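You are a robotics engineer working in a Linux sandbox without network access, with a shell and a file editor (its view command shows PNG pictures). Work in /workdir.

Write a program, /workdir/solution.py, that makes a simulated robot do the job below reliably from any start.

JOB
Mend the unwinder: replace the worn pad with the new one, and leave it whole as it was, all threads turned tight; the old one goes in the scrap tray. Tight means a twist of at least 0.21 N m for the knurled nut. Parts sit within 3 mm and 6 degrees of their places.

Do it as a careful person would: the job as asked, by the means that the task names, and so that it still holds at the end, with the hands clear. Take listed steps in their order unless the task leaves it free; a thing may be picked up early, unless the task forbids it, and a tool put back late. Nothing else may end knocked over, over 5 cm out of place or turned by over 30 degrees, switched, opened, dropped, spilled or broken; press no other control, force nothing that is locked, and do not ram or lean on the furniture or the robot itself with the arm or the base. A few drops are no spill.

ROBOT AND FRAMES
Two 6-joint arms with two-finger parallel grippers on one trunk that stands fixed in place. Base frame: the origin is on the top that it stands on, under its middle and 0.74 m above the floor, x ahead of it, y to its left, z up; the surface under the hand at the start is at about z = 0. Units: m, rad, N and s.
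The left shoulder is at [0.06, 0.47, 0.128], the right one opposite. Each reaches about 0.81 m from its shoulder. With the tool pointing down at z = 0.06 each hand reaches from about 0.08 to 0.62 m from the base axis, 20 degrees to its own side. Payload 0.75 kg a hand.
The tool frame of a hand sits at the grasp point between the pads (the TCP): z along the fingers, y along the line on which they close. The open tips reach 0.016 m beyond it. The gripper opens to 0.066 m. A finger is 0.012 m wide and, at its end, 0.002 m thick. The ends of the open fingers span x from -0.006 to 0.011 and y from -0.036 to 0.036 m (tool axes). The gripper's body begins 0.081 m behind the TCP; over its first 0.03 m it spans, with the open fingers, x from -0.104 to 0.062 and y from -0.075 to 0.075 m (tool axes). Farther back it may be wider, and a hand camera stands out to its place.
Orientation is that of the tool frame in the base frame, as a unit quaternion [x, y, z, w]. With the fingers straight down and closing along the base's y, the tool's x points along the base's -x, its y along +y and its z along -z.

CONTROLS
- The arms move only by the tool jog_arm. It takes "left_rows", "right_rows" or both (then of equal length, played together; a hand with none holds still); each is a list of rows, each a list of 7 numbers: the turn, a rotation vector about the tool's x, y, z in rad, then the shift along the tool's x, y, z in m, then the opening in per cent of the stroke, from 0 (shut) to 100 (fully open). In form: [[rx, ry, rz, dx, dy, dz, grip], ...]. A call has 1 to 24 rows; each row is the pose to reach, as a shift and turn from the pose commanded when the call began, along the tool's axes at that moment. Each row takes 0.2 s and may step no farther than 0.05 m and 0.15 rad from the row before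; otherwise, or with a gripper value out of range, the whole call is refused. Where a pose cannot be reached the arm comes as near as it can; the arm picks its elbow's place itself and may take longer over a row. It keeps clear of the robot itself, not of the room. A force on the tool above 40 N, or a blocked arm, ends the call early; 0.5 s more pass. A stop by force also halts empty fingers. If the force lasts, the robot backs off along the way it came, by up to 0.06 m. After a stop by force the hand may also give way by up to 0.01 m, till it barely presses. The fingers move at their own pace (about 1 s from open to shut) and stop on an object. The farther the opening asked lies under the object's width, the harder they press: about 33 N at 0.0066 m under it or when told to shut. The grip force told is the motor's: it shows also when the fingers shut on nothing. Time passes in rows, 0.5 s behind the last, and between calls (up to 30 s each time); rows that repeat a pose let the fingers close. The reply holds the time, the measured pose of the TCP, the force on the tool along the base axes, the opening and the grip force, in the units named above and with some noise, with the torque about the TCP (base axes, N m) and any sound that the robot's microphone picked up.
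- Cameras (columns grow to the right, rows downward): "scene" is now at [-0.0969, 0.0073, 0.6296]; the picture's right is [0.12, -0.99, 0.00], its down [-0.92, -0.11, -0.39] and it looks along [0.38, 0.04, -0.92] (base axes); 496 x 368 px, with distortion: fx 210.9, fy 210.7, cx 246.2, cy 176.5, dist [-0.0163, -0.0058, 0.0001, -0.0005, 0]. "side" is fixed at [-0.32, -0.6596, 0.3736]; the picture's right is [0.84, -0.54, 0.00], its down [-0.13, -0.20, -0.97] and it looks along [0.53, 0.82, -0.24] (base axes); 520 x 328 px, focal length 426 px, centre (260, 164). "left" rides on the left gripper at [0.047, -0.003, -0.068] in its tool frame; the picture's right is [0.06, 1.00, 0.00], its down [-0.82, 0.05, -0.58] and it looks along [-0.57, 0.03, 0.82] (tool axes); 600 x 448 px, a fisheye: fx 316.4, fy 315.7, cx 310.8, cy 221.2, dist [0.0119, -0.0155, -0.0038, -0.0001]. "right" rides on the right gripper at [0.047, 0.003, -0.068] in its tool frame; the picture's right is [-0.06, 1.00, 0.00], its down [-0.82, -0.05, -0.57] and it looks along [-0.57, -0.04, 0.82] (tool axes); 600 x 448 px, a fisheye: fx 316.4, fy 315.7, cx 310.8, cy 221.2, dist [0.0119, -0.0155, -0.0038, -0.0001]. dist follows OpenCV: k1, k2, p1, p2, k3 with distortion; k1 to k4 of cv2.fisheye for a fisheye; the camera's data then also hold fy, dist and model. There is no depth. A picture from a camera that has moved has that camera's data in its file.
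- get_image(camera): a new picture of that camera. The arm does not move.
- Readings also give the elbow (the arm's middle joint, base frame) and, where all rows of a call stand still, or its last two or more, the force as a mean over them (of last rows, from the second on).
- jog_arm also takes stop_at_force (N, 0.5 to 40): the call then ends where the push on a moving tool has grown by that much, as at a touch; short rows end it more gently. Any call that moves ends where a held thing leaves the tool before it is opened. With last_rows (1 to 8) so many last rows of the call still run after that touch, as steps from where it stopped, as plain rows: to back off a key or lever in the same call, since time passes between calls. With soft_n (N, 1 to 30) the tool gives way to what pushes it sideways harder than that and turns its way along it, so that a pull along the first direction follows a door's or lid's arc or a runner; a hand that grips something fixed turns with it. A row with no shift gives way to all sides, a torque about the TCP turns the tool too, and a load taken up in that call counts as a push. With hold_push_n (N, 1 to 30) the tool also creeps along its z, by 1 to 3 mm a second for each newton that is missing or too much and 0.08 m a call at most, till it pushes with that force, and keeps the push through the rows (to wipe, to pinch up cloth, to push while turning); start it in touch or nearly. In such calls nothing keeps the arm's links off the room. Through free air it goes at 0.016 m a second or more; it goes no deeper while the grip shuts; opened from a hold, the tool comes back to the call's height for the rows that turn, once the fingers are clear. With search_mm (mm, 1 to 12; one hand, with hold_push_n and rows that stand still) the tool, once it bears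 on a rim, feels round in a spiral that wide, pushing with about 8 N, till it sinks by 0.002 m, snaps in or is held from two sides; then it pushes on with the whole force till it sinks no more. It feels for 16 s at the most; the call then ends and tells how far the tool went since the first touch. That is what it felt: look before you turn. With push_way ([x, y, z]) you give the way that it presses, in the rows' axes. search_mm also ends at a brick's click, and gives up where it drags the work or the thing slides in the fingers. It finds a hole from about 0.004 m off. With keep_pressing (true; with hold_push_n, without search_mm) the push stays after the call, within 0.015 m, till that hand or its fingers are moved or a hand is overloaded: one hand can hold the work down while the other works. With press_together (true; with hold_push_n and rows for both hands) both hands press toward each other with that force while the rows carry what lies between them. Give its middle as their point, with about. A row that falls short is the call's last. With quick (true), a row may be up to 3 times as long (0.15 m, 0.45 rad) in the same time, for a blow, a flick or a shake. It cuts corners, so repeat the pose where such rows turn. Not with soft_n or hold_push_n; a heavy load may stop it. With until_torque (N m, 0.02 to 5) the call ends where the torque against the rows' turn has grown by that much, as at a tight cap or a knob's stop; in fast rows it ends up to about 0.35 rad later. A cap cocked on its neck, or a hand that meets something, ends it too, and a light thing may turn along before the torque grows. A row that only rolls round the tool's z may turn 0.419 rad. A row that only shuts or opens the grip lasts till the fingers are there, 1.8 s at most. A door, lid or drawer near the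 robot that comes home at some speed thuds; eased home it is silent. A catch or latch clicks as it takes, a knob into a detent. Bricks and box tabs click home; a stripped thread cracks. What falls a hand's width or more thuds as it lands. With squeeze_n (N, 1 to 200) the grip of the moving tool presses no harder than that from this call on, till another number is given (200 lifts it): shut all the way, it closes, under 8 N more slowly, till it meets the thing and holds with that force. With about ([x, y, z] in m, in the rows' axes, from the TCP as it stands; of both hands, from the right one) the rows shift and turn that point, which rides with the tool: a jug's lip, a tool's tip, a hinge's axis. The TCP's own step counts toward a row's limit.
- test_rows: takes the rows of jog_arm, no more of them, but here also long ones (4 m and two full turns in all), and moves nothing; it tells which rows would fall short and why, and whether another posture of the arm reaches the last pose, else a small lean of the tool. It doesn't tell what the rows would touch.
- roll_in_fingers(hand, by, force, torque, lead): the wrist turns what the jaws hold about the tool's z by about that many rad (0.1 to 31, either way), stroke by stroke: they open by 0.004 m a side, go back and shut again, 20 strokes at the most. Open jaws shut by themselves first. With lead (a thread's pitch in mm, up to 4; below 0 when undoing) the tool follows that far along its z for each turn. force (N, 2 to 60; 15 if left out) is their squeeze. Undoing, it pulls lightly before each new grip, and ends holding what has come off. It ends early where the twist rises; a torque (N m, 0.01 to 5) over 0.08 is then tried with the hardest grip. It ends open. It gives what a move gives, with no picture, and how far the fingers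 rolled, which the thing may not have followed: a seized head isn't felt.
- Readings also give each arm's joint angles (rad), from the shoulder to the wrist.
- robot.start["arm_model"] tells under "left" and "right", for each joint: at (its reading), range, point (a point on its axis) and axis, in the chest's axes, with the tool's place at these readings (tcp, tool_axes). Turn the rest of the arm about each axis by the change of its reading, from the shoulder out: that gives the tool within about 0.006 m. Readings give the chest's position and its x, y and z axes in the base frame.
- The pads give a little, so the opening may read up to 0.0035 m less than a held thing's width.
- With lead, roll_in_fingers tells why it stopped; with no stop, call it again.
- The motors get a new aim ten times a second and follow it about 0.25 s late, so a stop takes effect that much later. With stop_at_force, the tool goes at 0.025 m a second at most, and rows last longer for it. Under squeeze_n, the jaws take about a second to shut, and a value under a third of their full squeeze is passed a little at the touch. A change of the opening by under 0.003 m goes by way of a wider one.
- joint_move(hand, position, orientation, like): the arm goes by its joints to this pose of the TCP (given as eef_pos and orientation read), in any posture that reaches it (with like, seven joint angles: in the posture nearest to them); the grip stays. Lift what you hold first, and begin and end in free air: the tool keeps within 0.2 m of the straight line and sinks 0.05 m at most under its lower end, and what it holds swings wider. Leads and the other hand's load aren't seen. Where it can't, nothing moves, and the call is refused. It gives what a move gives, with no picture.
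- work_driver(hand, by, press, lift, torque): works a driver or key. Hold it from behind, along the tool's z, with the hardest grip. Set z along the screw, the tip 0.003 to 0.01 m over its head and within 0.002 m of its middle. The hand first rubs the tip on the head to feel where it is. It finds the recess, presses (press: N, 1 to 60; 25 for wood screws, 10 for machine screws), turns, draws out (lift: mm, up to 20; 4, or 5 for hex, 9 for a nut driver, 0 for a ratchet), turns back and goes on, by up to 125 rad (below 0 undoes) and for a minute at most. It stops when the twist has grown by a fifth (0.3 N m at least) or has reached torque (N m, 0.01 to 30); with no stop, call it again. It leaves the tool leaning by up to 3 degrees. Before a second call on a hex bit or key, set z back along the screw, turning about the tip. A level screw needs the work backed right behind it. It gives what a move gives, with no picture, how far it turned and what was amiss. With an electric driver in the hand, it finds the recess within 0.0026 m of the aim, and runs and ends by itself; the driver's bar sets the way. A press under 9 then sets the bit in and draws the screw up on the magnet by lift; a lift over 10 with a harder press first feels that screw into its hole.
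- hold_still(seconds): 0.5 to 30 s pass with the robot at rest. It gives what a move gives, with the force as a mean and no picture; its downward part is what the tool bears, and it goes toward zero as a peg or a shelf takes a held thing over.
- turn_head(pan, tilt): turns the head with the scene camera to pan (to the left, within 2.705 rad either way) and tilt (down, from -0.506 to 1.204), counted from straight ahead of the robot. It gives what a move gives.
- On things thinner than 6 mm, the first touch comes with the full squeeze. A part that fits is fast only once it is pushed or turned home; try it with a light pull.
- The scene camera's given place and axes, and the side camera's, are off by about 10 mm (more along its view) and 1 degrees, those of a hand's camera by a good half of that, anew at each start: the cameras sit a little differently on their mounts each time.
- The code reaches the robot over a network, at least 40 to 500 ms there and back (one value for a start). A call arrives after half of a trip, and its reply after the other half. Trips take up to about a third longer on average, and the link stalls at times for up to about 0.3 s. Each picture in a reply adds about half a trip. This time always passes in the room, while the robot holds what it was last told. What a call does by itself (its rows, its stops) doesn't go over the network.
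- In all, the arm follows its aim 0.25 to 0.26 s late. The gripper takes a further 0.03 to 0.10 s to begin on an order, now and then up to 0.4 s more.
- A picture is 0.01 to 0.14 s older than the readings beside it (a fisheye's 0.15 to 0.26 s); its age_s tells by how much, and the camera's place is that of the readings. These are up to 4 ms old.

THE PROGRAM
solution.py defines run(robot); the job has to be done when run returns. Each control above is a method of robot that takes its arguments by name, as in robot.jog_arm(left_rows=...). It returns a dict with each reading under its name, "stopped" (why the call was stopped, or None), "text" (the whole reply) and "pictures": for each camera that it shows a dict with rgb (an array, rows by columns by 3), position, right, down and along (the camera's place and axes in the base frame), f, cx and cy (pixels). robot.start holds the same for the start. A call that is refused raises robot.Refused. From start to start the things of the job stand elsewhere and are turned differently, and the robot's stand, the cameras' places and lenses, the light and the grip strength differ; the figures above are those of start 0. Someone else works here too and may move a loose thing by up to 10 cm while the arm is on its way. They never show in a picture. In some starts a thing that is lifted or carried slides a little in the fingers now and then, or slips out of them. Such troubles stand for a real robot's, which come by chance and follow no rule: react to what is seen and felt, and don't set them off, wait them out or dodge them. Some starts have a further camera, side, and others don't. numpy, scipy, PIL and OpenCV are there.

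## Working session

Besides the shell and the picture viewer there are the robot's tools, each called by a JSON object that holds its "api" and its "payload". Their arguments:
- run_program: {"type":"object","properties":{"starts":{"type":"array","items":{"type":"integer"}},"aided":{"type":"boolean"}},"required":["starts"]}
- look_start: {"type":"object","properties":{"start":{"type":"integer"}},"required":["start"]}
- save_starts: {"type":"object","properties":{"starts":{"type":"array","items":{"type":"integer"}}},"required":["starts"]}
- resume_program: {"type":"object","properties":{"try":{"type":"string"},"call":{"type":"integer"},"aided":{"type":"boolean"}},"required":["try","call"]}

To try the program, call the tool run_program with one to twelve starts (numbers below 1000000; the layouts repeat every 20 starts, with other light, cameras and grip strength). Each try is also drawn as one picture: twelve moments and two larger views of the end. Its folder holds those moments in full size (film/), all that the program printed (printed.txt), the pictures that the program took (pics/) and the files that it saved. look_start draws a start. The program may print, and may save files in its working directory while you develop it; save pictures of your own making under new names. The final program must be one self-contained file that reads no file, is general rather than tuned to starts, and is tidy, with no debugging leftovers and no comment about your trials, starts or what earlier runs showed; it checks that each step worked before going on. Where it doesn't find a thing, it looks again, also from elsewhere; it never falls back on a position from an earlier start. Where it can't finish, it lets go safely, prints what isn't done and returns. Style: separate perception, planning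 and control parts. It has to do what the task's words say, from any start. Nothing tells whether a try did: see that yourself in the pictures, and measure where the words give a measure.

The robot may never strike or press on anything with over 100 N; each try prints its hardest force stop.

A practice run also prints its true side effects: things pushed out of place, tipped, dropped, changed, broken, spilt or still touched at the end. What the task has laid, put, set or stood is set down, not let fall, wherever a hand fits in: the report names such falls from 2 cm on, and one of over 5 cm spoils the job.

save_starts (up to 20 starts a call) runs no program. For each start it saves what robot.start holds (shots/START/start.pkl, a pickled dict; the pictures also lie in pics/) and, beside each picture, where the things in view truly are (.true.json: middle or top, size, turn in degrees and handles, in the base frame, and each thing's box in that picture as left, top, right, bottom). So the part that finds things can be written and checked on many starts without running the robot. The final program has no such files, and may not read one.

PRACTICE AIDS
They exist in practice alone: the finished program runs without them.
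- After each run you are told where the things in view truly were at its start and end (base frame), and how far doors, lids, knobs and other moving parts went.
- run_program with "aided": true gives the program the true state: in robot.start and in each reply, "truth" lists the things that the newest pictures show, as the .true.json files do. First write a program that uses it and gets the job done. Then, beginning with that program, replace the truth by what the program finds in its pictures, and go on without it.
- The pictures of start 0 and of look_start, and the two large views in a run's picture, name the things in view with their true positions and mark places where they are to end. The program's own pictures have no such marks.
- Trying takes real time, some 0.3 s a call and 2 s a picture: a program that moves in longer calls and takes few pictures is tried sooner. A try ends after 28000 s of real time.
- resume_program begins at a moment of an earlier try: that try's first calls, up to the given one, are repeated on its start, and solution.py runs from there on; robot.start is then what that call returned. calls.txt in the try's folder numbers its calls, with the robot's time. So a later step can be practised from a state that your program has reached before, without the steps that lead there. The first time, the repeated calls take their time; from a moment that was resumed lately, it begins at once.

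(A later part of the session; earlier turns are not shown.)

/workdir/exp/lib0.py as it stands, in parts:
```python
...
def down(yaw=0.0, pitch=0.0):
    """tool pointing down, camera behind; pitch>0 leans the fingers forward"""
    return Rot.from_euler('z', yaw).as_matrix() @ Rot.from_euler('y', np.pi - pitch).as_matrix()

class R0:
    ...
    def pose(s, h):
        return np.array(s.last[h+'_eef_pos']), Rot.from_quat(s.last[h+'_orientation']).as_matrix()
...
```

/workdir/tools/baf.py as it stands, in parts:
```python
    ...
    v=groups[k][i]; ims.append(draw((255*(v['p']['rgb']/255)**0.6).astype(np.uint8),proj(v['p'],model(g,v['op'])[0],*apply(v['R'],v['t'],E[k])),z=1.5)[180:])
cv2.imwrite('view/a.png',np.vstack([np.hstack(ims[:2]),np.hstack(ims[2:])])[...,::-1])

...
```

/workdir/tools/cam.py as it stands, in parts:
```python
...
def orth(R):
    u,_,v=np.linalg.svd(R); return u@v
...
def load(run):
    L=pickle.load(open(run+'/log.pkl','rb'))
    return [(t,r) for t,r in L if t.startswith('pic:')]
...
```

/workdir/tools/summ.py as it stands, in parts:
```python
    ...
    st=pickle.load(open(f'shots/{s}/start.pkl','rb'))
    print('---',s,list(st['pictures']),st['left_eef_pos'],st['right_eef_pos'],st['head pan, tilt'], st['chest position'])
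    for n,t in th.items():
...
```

```bash
cd /workdir; cat > tools/err2.py <<'E'
import sys; sys.path.insert(0,'tools')
from cam import *
np.set_printoptions(suppress=True,linewidth=200)
g,V=pickle.load(open('view/ba.pkl','rb')); gf,M=pickle.load(open('view/baf.pkl','rb'))
J=[0,1,3,4,5,6]
def fk(m,q,chest):
    R=np.eye(3); t=np.zeros(3); ax=[];pt=[]
    for j,k in zip(J,q):
        a=np.array(m['axis'][j]);a/=np.linalg.norm(a); p=np.array(m['point'][j]); ax.append(R@a); pt.append(R@p+t+chest)
        Q=Rot.from_rotvec(a*(k-m['at'][j])).as_matrix(); t=R@(p-Q@p)+t; R=R@Q
    return R@orth(np.array(m['tool_axes']).T), R@m['tcp']+t+chest, np.array(ax),np.array(pt)
for s in (4,3,0):
    st=pickle.load(open(f'shots/{s}/start.pkl','rb')); print('start',s)
    for v in V:
        if v['run']!=f'runs/004_start{s}': continue
        c=v['c']; r=v['r']; q=np.array(r[c+'_joint angles'])[J]; m=st['arm_model'][c]
        R0,p0,ax,pt=fk(m,q,np.array([0,0,.128]))
        Rc=Rot.from_rotvec(v['e'][:3]).as_matrix()@v['R']; tc=v['t']+v['e'][3:]+v['S']; Rm,tm=M[s,c]
        Rt=Rc@Rm.T; ptool=tc-Rt@tm
        dw=Rot.from_matrix(Rt@R0.T).as_rotvec(); dp=ptool-p0
        Jm=np.vstack([np.cross(ax,p0-pt).T,ax.T]); dq=np.linalg.solve(Jm,np.r_[dp,dw])
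        if s!=0 or v['tag'][-4:]!='hyst':
          print(v['tag'][4:].ljust(10),'fk',np.round((p0-r[c+'_eef_pos'])*1000).astype(int),'dp',np.round(dp*1000).astype(int),'dq',np.round(np.degrees(dq),1),'q',np.round(q[3:],2),'pitch',round(np.degrees(np.arccos(-R0[2,2]))),'F',np.round(r[c+'_wrist_force']).astype(int))
E
python3 tools/err2.py
```

```text
start 4
left:hyst  fk [0 0 0] dp [-3  0  2] dq [-2.1 -1.4  1.9  5.7 -1.5 -2.5] q [ 0.    1.65 -0.  ] pitch 0 F [  8 -12   3]
left:hyst  fk [0 0 0] dp [-5  1  5] dq [-1.9 -1.9  2.2  5.8 -1.5 -2.7] q [0.   1.66 0.  ] pitch 0 F [-6  8 -4]
left:hyst  fk [0 0 0] dp [-2  2  5] dq [-2.3 -1.8  2.1  5.8 -1.5 -2.6] q [-0.    1.66 -0.  ] pitch 0 F [-7 12 -4]
left:hyst  fk [0 0 0] dp [-3  0  5] dq [-2.  -1.6  1.8  5.9 -1.4 -2.8] q [0.   1.64 0.  ] pitch 0 F [  7 -14   3]
left:hyst  fk [0 0 0] dp [-2  0  6] dq [-2.1 -1.6  1.6  5.7 -1.3 -2.6] q [0.   1.66 0.  ] pitch 1 F [ 4 -7  4]
left:hyst  fk [0 0 0] dp [-3  1  5] dq [-2.1 -1.7  2.   5.7 -1.5 -2.8] q [0.   1.66 0.  ] pitch 0 F [ 4 -6 -2]
left:rand  fk [0 0 0] dp [-3  2  0] dq [-2.1 -2.4  4.3  6.  -2.6 -2.5] q [-0.    1.75  0.  ] pitch 8 F [-8 12 -6]
left:rand  fk [0 0 0] dp [-2 -1  8] dq [-2.  -1.8  1.6  5.8 -1.7 -2. ] q [ 0.01  1.76 -0.18] pitch 1 F [ 5 -8  4]
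left:rand  fk [0 0 0] dp [-1  1  3] dq [-2.4 -1.4  1.4  6.  -1.3 -3.7] q [-0.06  1.65  0.48] pitch 6 F [  8 -13   5]
left:rand  fk [1 0 0] dp [-3  0  5] dq [-2.  -1.4  1.1  5.7 -1.  -1.8] q [-0.    1.47 -0.01] pitch 6 F [  7 -11   3]
left:rand  fk [0 0 0] dp [-3  4  0] dq [-2.4 -1.5  1.4  6.5 -1.2 -3.7] q [-0.21  1.3   0.6 ] pitch 22 F [  5 -10   3]
left:rand  fk [0 0 0] dp [-6  5  6] dq [-1.6 -2.   1.5  5.6 -0.7 -2.5] q [-0.21  1.16  0.57] pitch 23 F [-1 -2  3]
left:rand  fk [ 0  0 -1] dp [-3  1  4] dq [-2.1 -1.5  1.4  5.7 -1.5 -2.3] q [-0.02  1.34  0.08] pitch 12 F [-1 -1 -5]
left:rand  fk [0 0 0] dp [-4  2  3] dq [-2.  -2.2  2.7  5.4 -2.4 -3.5] q [-0.02  1.64  0.83] pitch 2 F [-5 10 -5]
left:rand  fk [0 0 0] dp [-6  2  5] dq [-1.7 -1.2  0.6  5.9  0.2 -1.9] q [-0.09  1.19  0.28] pitch 18 F [ 6 -9  2]
left:rand  fk [0 0 0] dp [0 0 4] dq [-2.2 -0.8  0.5  5.7 -0.9 -1.9] q [-0.    1.12 -0.  ] pitch 19 F [ 5 -8  3]
left:rand  fk [ 0  0 -1] dp [-3  3  3] dq [-2.2 -3.4  5.2  5.9 -3.8 -3. ] q [-0.02  1.77  0.32] pitch 5 F [-8 12 -6]
left:rand  fk [0 0 0] dp [-3 -1  7] dq [-2.1 -1.2  1.1  5.8 -0.8 -2. ] q [ 0.15  1.6  -0.9 ] pitch 11 F [  9 -11   4]
left:low   fk [0 0 0] dp [-2  3 10] dq [-2.2 -1.5 -0.1  5.8  1.8 -2.7] q [ 0.14  0.75 -0.36] pitch 20 F [ 4 -6 -1]
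left:low   fk [0 1 0] dp [ 8 14  4] dq [ -5.6  -2.8   2.5  10.3  -2.6 -14.5] q [-0.2   0.69  0.56] pitch 19 F [1 1 3]
left:low   fk [0 0 0] dp [2 0 2] dq [-2.5 -1.1  0.9  5.2 -2.1 -2.8] q [-0.15  0.76  0.52] pitch 13 F [ 3 -6 -2]
left:low   fk [0 0 0] dp [-6  4  0] dq [-1.9 -2.5  3.5  5.  -3.6 -2.4] q [-0.01  1.13  0.44] pitch 1 F [-4  5  0]
left:low   fk [0 0 0] dp [-3  4  1] dq [-2.1 -1.1  0.5  6.6  0.1 -3.3] q [-0.18  0.66  0.4 ] pitch 25 F [ 0 -7  1]
left:low   fk [0 0 0] dp [-6  2  3] dq [-1.9 -2.8  3.1  5.4 -3.4 -2.7] q [-0.03  1.04  0.2 ] pitch 7 F [-5  6  0]
right:obs  fk [0 0 0] dp [-4 -6  1] dq [ 0.2 -1.4  1.8 -0.5 -0.4 -3.4] q [ 0.11  1.11 -0.3 ] pitch 21 F [-5 -8 -4]
right:obs  fk [0 0 0] dp [ 1 -1  0] dq [-0.3 -0.2  0.4  0.3 -0.5 -5.2] q [-0.04  1.    0.12] pitch 23 F [ 5 10  1]
right:obs  fk [0 1 1] dp [-2 -1  2] dq [ 0.2 -0.3 -0.3 -0.1  1.  -3.6] q [-0.07  0.76  0.13] pitch 29 F [ 6 10  0]
right:obs  fk [0 0 0] dp [-1  1 -2] dq [-0.1  0.2  0.1  0.7 -0.6 -4.7] q [-0.44  0.6   0.69] pitch 38 F [4 9 1]
right:obs  fk [1 0 0] dp [-1 -1 -1] dq [ 0.3 -0.4  0.9 -1.1 -1.1 -3. ] q [ 0.12  0.71 -0.21] pitch 35 F [-3 -2 -4]
right:obs  fk [0 0 0] dp [-3 -1  0] dq [ 0.4 -1.2  2.1 -0.3 -2.5 -3. ] q [ 0.13  0.97 -0.33] pitch 24 F [-6 -8 -2]
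start 3
right:hyst fk [ 0  0 -1] dp [ 7 -4 -1] dq [-0.2  1.1 -1.2 -1.7  2.3  1.6] q [0.   1.49 0.  ] pitch 1 F [ 2  3 -3]
right:hyst fk [0 0 0] dp [ 6 -5 -1] dq [-0.2  0.6 -0.7 -1.7  2.1  1.8] q [ 0.    1.48 -0.  ] pitch 0 F [-2 -9 -3]
right:hyst fk [0 0 0] dp [ 6 -4 -2] dq [-0.1  1.1 -1.2 -1.7  2.4  1.7] q [ 0.    1.49 -0.  ] pitch 0 F [ 1 11  2]
right:hyst fk [0 0 0] dp [ 8 -5 -1] dq [-0.3  1.  -1.2 -1.8  2.5  1.8] q [0.   1.49 0.  ] pitch 0 F [-2 -9 -3]
right:hyst fk [0 0 0] dp [ 7 -4  0] dq [-0.2  1.  -1.4 -1.8  2.6  1.6] q [0.   1.48 0.  ] pitch 0 F [0 6 3]
right:hyst fk [0 0 0] dp [ 6 -4 -1] dq [-0.2  1.1 -1.3 -1.7  2.6  1.7] q [ 0.    1.48 -0.  ] pitch 0 F [-2 -5 -3]
right:rand fk [0 0 0] dp [ 5 -3 -3] dq [ 0.   1.1 -1.1 -1.7  2.2  1.9] q [ 0.02  1.47 -0.14] pitch 7 F [1 9 3]
right:rand fk [0 0 0] dp [ 6 -5  1] dq [-0.2  0.4 -0.6 -1.5  1.9  1.4] q [-0.    1.55  0.06] pitch 1 F [-2 -8 -4]
right:rand fk [0 0 0] dp [ 6 -5 -2] dq [-0.2  0.9 -0.9 -1.6  2.3  2.1] q [ 0.06  1.48 -0.51] pitch 6 F [3 9 2]
right:rand fk [0 0 0] dp [ 7 -5 -1] dq [-0.3  0.6 -0.6 -1.6  2.1  1.1] q [-0.02  1.35  0.16] pitch 6 F [1 7 3]
right:rand fk [ 0 -1 -1] dp [ 4 -4 -4] dq [ 0.5  0.5 -0.4 -2.8  1.6  5.4] q [ 0.19  1.21 -0.55] pitch 22 F [0 7 2]
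right:rand fk [ 0  0 -1] dp [ 0 -5  0] dq [ 1.3 -0.1 -0.4 -3.6  1.4  8.6] q [ 0.23  1.06 -0.63] pitch 22 F [1 8 2]
right:rand fk [0 0 0] dp [ 7 -5 -3] dq [-0.5  0.3 -0.2 -1.3  1.5  1.1] q [-0.01  1.3   0.04] pitch 14 F [ 0 -8 -4]
right:rand fk [0 0 0] dp [ 7 -5 -2] dq [-0.2  0.7 -0.7 -1.6  2.1  2. ] q [ 0.02  1.53 -0.68] pitch 2 F [-2 -8 -2]
right:rand fk [0 0 0] dp [  1 -11  -4] dq [ 1.6 -1.1  1.5 -5.3  0.5 15.3] q [ 0.13  1.13 -0.45] pitch 18 F [3 8 1]
right:rand fk [0 0 0] dp [ 6 -5 -3] dq [-0.5  0.6 -0.5 -1.2  1.9  1. ] q [ 0.01  1.08 -0.01] pitch 19 F [ 3 10  2]
right:rand fk [0 0 0] dp [ 5 -4 -2] dq [-0.   0.9 -0.9 -1.6  1.9  2.2] q [ 0.04  1.5  -0.42] pitch 5 F [-3 -9 -4]
right:rand fk [0 0 0] dp [ 7 -5 -1] dq [-0.3  0.5 -0.5 -1.6  1.7  1. ] q [-0.13  1.52  0.78] pitch 10 F [ -1 -10  -4]
right:low  fk [0 0 0] dp [ 8 -5  0] dq [-1.1  0.3 -0.8 -0.8  2.8 -0. ] q [-0.15  0.74  0.41] pitch 20 F [ 2  7 -1]
right:low  fk [0 0 0] dp [ 2 -5 -3] dq [-0.4  0.6 -0.5 -1.6  1.9  1.4] q [ 0.24  0.67 -0.64] pitch 20 F [-1  0  2]
right:low  fk [0 0 0] dp [ 4 -5 -3] dq [-0.8  1.  -0.6 -1.1  1.7  0.8] q [ 0.16  0.76 -0.6 ] pitch 13 F [ 2  6 -1]
right:low  fk [0 0 0] dp [ 5 -7 -3] dq [-0.7  0.   0.6 -1.2  0.4  1.2] q [ 0.01  1.08 -0.48] pitch 1 F [-2 -5 -1]
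right:low  fk [0 0 0] dp [ 5 -4 -4] dq [-1.2  1.3 -1.  -0.7  2.4 -0.2] q [ 0.2   0.72 -0.45] pitch 25 F [0 6 0]
right:low  fk [0 0 0] dp [ 6 -7 -2] dq [-1.  -0.2  0.5 -0.8  0.6  0.4] q [ 0.02  1.01 -0.21] pitch 7 F [ 0 -6 -1]
left:obs   fk [0 0 0] dp [-10  -5   9] dq [ 0.2 -1.8  1.   2.7 -3.1  2.8] q [-0.13  1.03  0.33] pitch 21 F [ 0  8 -3]
left:obs   fk [0 0 1] dp [-3 -7 11] dq [-1.3 -1.2  0.3  5.1 -2.5 -3. ] q [ 0.05  0.95 -0.12] pitch 22 F [  0 -11   1]
left:obs   fk [ 0  0 -1] dp [-8 -7 14] dq [ 0.9 -1.6  0.3  1.5 -2.3  4.5] q [ 0.08  0.69 -0.15] pitch 29 F [-1 -7  2]
left:obs   fk [0 0 0] dp [-1 -5 12] dq [ 0.4 -1.6  1.1  3.  -3.4  3. ] q [ 0.49  0.57 -0.77] pitch 38 F [ 2 -8  0]
left:obs   fk [0 0 0] dp [-11  -6   8] dq [ 0.8 -1.3  1.3  2.3 -4.   4.1] q [-0.14  0.68  0.24] pitch 35 F [ 1  1 -5]
left:obs   fk [0 0 0] dp [-12  -6  10] dq [ 1.  -1.9  1.4  1.6 -4.1  4.4] q [-0.15  0.92  0.35] pitch 24 F [ 1  9 -4]
start 0
left:rand  fk [0 0 0] dp [-5 -2  0] dq [ 0.  -0.4  0.6  1.6 -0.8  2.2] q [ 0.    1.54 -0.03] pitch 6 F [ 0 -1 -4]
left:rand  fk [0 0 1] dp [-5 -1 -1] dq [-0.1 -0.3  0.7  1.7 -0.8  2.1] q [ 0.    1.57 -0.2 ] pitch 2 F [  2 -12   4]
left:rand  fk [0 0 1] dp [-5 -1 -2] dq [ 0.  -0.2  0.5  1.4 -0.7  2.4] q [-0.06  1.5   0.49] pitch 7 F [  2 -10   4]
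left:rand  fk [0 0 0] dp [-5 -1 -1] dq [-0.  -0.3  0.6  1.6 -0.8  2.4] q [-0.    1.38  0.  ] pitch 6 F [  2 -10   2]
left:rand  fk [0 0 0] dp [-5  0 -2] dq [ 0.2 -0.2  0.4  1.1 -0.6  2.6] q [-0.23  1.23  0.65] pitch 22 F [ 0 -9  3]
left:rand  fk [0 0 0] dp [-5  0 -2] dq [ 0.1 -0.2  0.5  1.3 -0.7  2.4] q [-0.22  1.07  0.6 ] pitch 23 F [-1  0  3]
left:rand  fk [0 0 0] dp [-6 -1 -1] dq [ 0.1 -0.2  0.4  1.5 -0.7  2.4] q [-0.03  1.28  0.12] pitch 13 F [-1  0 -5]
left:rand  fk [0 0 1] dp [-6 -1 -2] dq [ 0.1 -0.2  0.7  1.4 -0.9  2.5] q [-0.03  1.53  0.87] pitch 3 F [ 1  9 -4]
left:rand  fk [0 0 0] dp [-4  0 -1] dq [-0.1 -0.5  0.9  1.4 -1.2  2.3] q [-0.08  1.1   0.28] pitch 18 F [ 1 -9  1]
left:rand  fk [0 0 0] dp [-5  0  0] dq [ 0.1 -0.5  0.8  1.4 -1.   2.4] q [-0.    1.06  0.  ] pitch 19 F [ 1 -7  2]
left:rand  fk [0 0 0] dp [-5 -2 -1] dq [-0.  -0.   0.2  1.6 -0.3  2.2] q [-0.03  1.56  0.3 ] pitch 5 F [-2  9 -4]
left:rand  fk [0 0 1] dp [-4 -2  0] dq [-0.3 -0.2  0.4  1.9 -0.6  1.8] q [ 0.15  1.48 -0.94] pitch 11 F [ 3 -8  2]
left:low   fk [0 0 1] dp [-2  0  0] dq [-0.3 -0.5  0.7  1.7 -0.9  2.1] q [ 0.17  0.74 -0.42] pitch 21 F [-1 -2  3]
left:low   fk [0 0 0] dp [-3  2 -1] dq [ 0.3 -0.3  0.6  0.8 -0.5  3.5] q [-0.24  0.68  0.63] pitch 19 F [ 1 -1  4]
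left:low   fk [0 0 0] dp [-4  2 -2] dq [ 0.4 -0.2  0.6  0.9 -0.5  3.4] q [-0.18  0.76  0.61] pitch 14 F [-1 -6 -1]
left:low   fk [0 0 0] dp [-5  0 -2] dq [ 0.2 -0.2  0.7  1.4 -1.   2.8] q [-0.01  1.08  0.47] pitch 1 F [-2  5 -1]
left:low   fk [0 0 0] dp [-4  1 -1] dq [ 0.5 -0.4  0.4  0.9 -0.3  3.4] q [-0.21  0.72  0.47] pitch 25 F [-1 -6  1]
left:low   fk [0 0 0] dp [-5  0 -1] dq [ 0.  -0.3  0.6  1.5 -0.8  2.5] q [-0.02  1.01  0.21] pitch 6 F [-1  6 -1]
right:obs  fk [0 0 0] dp [ 1 -3  1] dq [-0.8 -0.4  0.3  1.4  0.4  1.3] q [ 0.11  1.03 -0.33] pitch 21 F [-2 -8 -2]
right:obs  fk [0 0 0] dp [ 1 -3  1] dq [-0.6 -0.5  0.4  1.2  0.3  1.6] q [-0.04  0.94  0.12] pitch 23 F [2 9 3]
right:obs  fk [0 0 0] dp [ 2 -3  0] dq [-0.6 -0.5  0.5  1.3 -0.   1.3] q [-0.09  0.69  0.15] pitch 29 F [2 7 1]
right:obs  fk [0 0 0] dp [ 3 -4  0] dq [-0.5 -0.5  0.4  0.8  0.2  1.9] q [-0.5   0.58  0.78] pitch 38 F [1 8 2]
right:obs  fk [0 0 0] dp [ 1 -3  1] dq [-0.9 -0.5  0.4  2.2  0.5  0.5] q [ 0.15  0.68 -0.26] pitch 35 F [-2 -2 -5]
right:obs  fk [ 0  0 -1] dp [ 1 -3  1] dq [-0.8 -0.5  0.3  1.5  0.4  1.1] q [ 0.14  0.91 -0.34] pitch 24 F [-3 -8 -3]
```

```bash
cd /workdir; cat > exp/e3.py <<'E'
def run(robot):
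    import builtins; global print; print=lambda *a,**k:None
    a = R0(robot); h='left'; out=[('start',None,{k:v for k,v in robot.start.items() if k!='pictures'})]
    def jog(rows,tag):
        rep=robot.jog_arm(left_rows=[[float(x) for x in r] for r in rows]); a.last={**a.last,**rep}; out.append((tag,rows[-1],rep))
    def big(p,R):
        p0,R0_=a.pose(h); d=R0_.T@(np.array(p)-p0); w=Rot.from_matrix(R0_.T@R).as_rotvec(); n=int(max(2,np.ceil(np.linalg.norm(d)/.04),np.ceil(np.linalg.norm(w)/.13)))
        jog([[*(w*k/n),*(d*k/n),100] for k in range(1,n+1)],'big')
    big([.2,.2,.3],down(-1.1)); big([.24,.08,.19],down(-1.1))
    for k in range(3): out.append(('hold',None,robot.hold_still(seconds=0.5)))
    for ax in (3,4,5):
        for sg,n in ((1,7),(-1,14),(1,7)):
            for k in range(n):
                r=[0]*6+[100]; r[ax]=sg*0.0012; jog([r],f'step{ax}')
    rng=np.random.default_rng(0)
    for k in range(25):
        big([rng.uniform(.05,.25),rng.uniform(.12,.3),rng.uniform(.08,.2)],down(rng.uniform(-1.6,-.6),rng.uniform(0,.4)))
        jog([[0]*6+[100]],'zero')
    pickle.dump(out,open('log.pkl','wb'))
E
cat exp/lib0.py exp/e3.py > solution.py
```

```text
(no output)
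```

{"api": "run_program", "payload": {"starts": [4,15]}}

```text
start 4: the program ran to its end; ended at 126 s after 139 calls; force stops 0; side effects: none; picture: runs/005_start4/film.png
truly, at the start (base frame, m): new pad middle [0.464, 0.012, 0.005], turned -64.0 degrees; spool platter middle [0.34, 0.05, 0.055], turned -90.0 degrees; sticker roll middle [0.34, 0.05, 0.06], turned -90.0 degrees; top flange middle [0.34, 0.05, 0.089], turned -90.0 degrees; spacer sleeve middle [0.34, 0.05, 0.108], turned -90.0 degrees; knurled nut middle [0.34, 0.05, 0.125], turned -90.0 degrees; pad tray top [0.39, -0.22, 0.004], turned -90.0 degrees; scrap tray middle [0.39, -0.22, 0.013], turned -90.0 degrees; unwinder leaflet middle [0.636, 0.125, 0.133], turned -94.0 degrees
truly, at the end (base frame, m): new pad middle [0.464, 0.012, 0.005], turned -64.0 degrees; spool platter middle [0.34, 0.05, 0.055], turned -90.0 degrees; sticker roll middle [0.34, 0.05, 0.06], turned -90.0 degrees; top flange middle [0.34, 0.05, 0.089], turned -90.0 degrees; spacer sleeve middle [0.34, 0.05, 0.108], turned -90.0 degrees; knurled nut middle [0.34, 0.05, 0.125], turned -90.0 degrees; pad tray top [0.39, -0.22, 0.004], turned -90.0 degrees; scrap tray middle [0.39, -0.22, 0.013], turned -90.0 degrees

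start 15: the program ran to its end; ended at 130 s after 139 calls; force stops 0; side effects: none; picture: runs/005_start15/film.png
truly, at the start (base frame, m): new pad middle [0.282, 0.169, 0.005], turned 85.0 degrees; spool platter middle [0.34, 0.05, 0.055], turned -90.0 degrees; sticker roll middle [0.34, 0.05, 0.06], turned -90.0 degrees; top flange middle [0.34, 0.05, 0.089], turned -90.0 degrees; spacer sleeve middle [0.34, 0.05, 0.108], turned -90.0 degrees; knurled nut middle [0.34, 0.05, 0.125], turned -90.0 degrees; pad tray top [0.39, -0.22, 0.004], turned -90.0 degrees; unwinder leaflet middle [0.605, 0.163, 0.133], turned -100.0 degrees; scrap tray middle [0.39, -0.22, 0.013], turned -90.0 degrees
truly, at the end (base frame, m): new pad middle [0.282, 0.169, 0.005], turned 85.0 degrees; spool platter middle [0.34, 0.05, 0.055], turned -90.0 degrees; sticker roll middle [0.34, 0.05, 0.06], turned -90.0 degrees; top flange middle [0.34, 0.05, 0.089], turned -90.0 degrees; spacer sleeve middle [0.34, 0.05, 0.108], turned -90.0 degrees; knurled nut middle [0.34, 0.05, 0.125], turned -90.0 degrees; pad tray top [0.39, -0.22, 0.004], turned -90.0 degrees; scrap tray middle [0.39, -0.22, 0.013], turned -90.0 degrees
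```

```bash
cd /workdir; cat > tools/fr.py <<'E'
import sys; sys.path.insert(0,'tools')
from cam import *
import matplotlib; matplotlib.use('Agg'); import matplotlib.pyplot as plt
np.set_printoptions(suppress=True,linewidth=200)
J=[0,1,3,4,5,6]
def fk(m,q,chest=np.array([0,0,.128])):
    R=np.eye(3); t=np.zeros(3); ax=[];pt=[]
    for j,k in zip(J,q):
        a=np.array(m['axis'][j]);a/=np.linalg.norm(a); p=np.array(m['point'][j]); ax.append(R@a); pt.append(R@p+t+chest)
        Q=Rot.from_rotvec(a*(k-m['at'][j])).as_matrix(); t=R@(p-Q@p)+t; R=R@Q
    p0=R@m['tcp']+t+chest; ax=np.array(ax)
    return R@orth(np.array(m['tool_axes']).T),p0,np.vstack([np.cross(ax,p0-np.array(pt)).T,ax.T])
fig,A=plt.subplots(4,6,figsize=(20,12))
for row,s in enumerate((4,15)):
    L=pickle.load(open(f'runs/005_start{s}/log.pkl','rb')); st=L[0][2]; m=st['arm_model']['left']
    pc=np.array(st['left_eef_pos']); Rc=Rot.from_quat(st['left_orientation']).as_matrix(); D=[];T=[];Q=[];tags=[];E=[]
    for tag,row_,r in L[1:]:
        if row_ is not None:
            pc=pc+Rc@row_[3:6]; Rc=Rc@Rot.from_rotvec(row_[:3]).as_matrix()
        q=np.array(r['left_joint angles'])[J]; _,_,Jm=fk(m,q); p=np.array(r['left_eef_pos']); R=Rot.from_quat(r['left_orientation']).as_matrix()
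        e=np.r_[pc-p,Rot.from_matrix(Rc@R.T).as_rotvec()]; E.append(e)
        D.append(np.linalg.solve(Jm,e)); T.append(Jm.T@np.r_[r['left_wrist_force'],r['left_moment']]); Q.append(q); tags.append(tag)
    D,T,Q=map(np.array,(D,T,Q))
    for j in range(6):
        A[2*row,j].plot(D[:,j]*1000,'.-',label='lag mrad'); A[2*row,j].plot((Q[:89,j]-Q[2,j])*1000,label='q'); A[2*row,j].grid()
        A[2*row+1,j].plot(D[:89,j]*1000,T[:89,j],'.'); A[2*row+1,j].plot(D[89:,j]*1000,T[89:,j],'r.'); A[2*row+1,j].grid()
plt.tight_layout(); plt.savefig('view/a.png',dpi=80)
E
python3 tools/fr.py
```

```text
Traceback (most recent call last):
  File "/workdir/tools/fr.py", line 3, in <module>
    import matplotlib; matplotlib.use('Agg'); import matplotlib.pyplot as plt
    ^^^^^^^^^^^^^^^^^
ModuleNotFoundError: No module named 'matplotlib'
```

View /workdir/view/a.png

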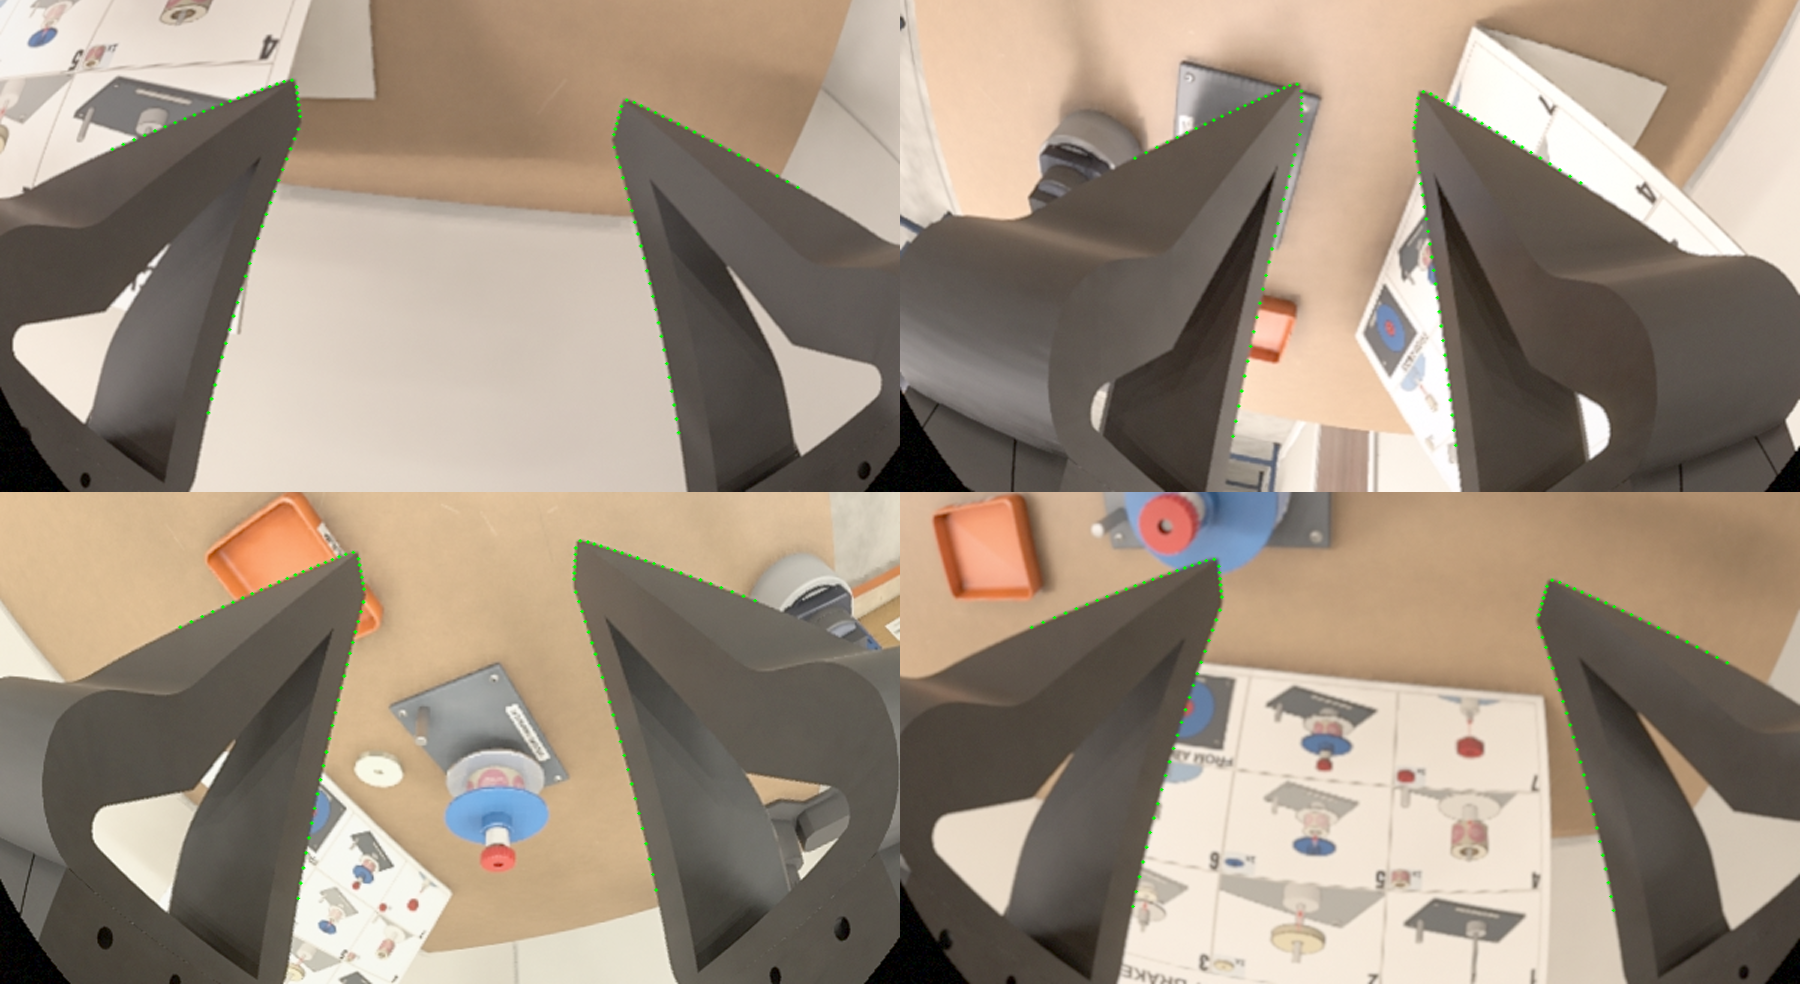

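```bash
cd /workdir; cat > tools/plot.py <<'E'
import numpy as np,cv2
COL=[(200,60,0),(0,0,220),(0,150,0),(150,0,150),(0,140,200)]
def panel(series,title='',w=300,h=200,line=True):
    im=np.full((h,w,3),255,np.uint8); xs=np.concatenate([s[0] for s in series]); ys=np.concatenate([s[1] for s in series])
    x0,x1,y0,y1=xs.min(),xs.max()+1e-9,ys.min(),ys.max()+1e-9
    f=lambda x,y:np.c_[5+(np.array(x)-x0)/(x1-x0)*(w-10),h-5-(np.array(y)-y0)/(y1-y0)*(h-22)].astype(np.int32)
    cv2.polylines(im,[f([x0,x1],[0,0]),f([0,0],[y0,y1])],False,(200,200,200))
    for s,c in zip(series,COL):
        P=f(*s)
        if line: cv2.polylines(im,[P],False,c)
        for p in P: cv2.circle(im,tuple(int(v) for v in p),1,c,-1)
    cv2.putText(im,f'{title} x[{x0:.3g},{x1:.3g}] y[{y0:.3g},{y1:.3g}]',(2,11),0,0.38,(0,0,0)); cv2.rectangle(im,(0,0),(w-1,h-1),(0,0,0)); return im
def grid(rows,f='view/a.png'): cv2.imwrite(f,np.vstack([np.hstack(r) for r in rows]))
E
python3 - <<'E'
s=open('/workdir/tools/fr.py').read()
s=s.replace("import matplotlib; matplotlib.use('Agg'); import matplotlib.pyplot as plt","from plot import *").replace("fig,A=plt.subplots(4,6,figsize=(20,12))","rows=[]")
s=s[:s.index("    for j in range(6):")]+'''    n=np.arange(len(D))
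    rows.append([panel([(n,D[:,j]*1000),(n[2:89],(Q[2:89,j]-Q[2,j])*1000)],f'j{j}') for j in range(6)])
    rows.append([panel([(D[:89,j]*1000,T[:89,j]),(D[89:,j]*1000,T[89:,j])],f'j{j}',line=False) for j in range(6)])
grid(rows)
'''
open('/workdir/tools/fr.py','w').write(s)
E
python3 tools/fr.py
```

```text
(no output)
```

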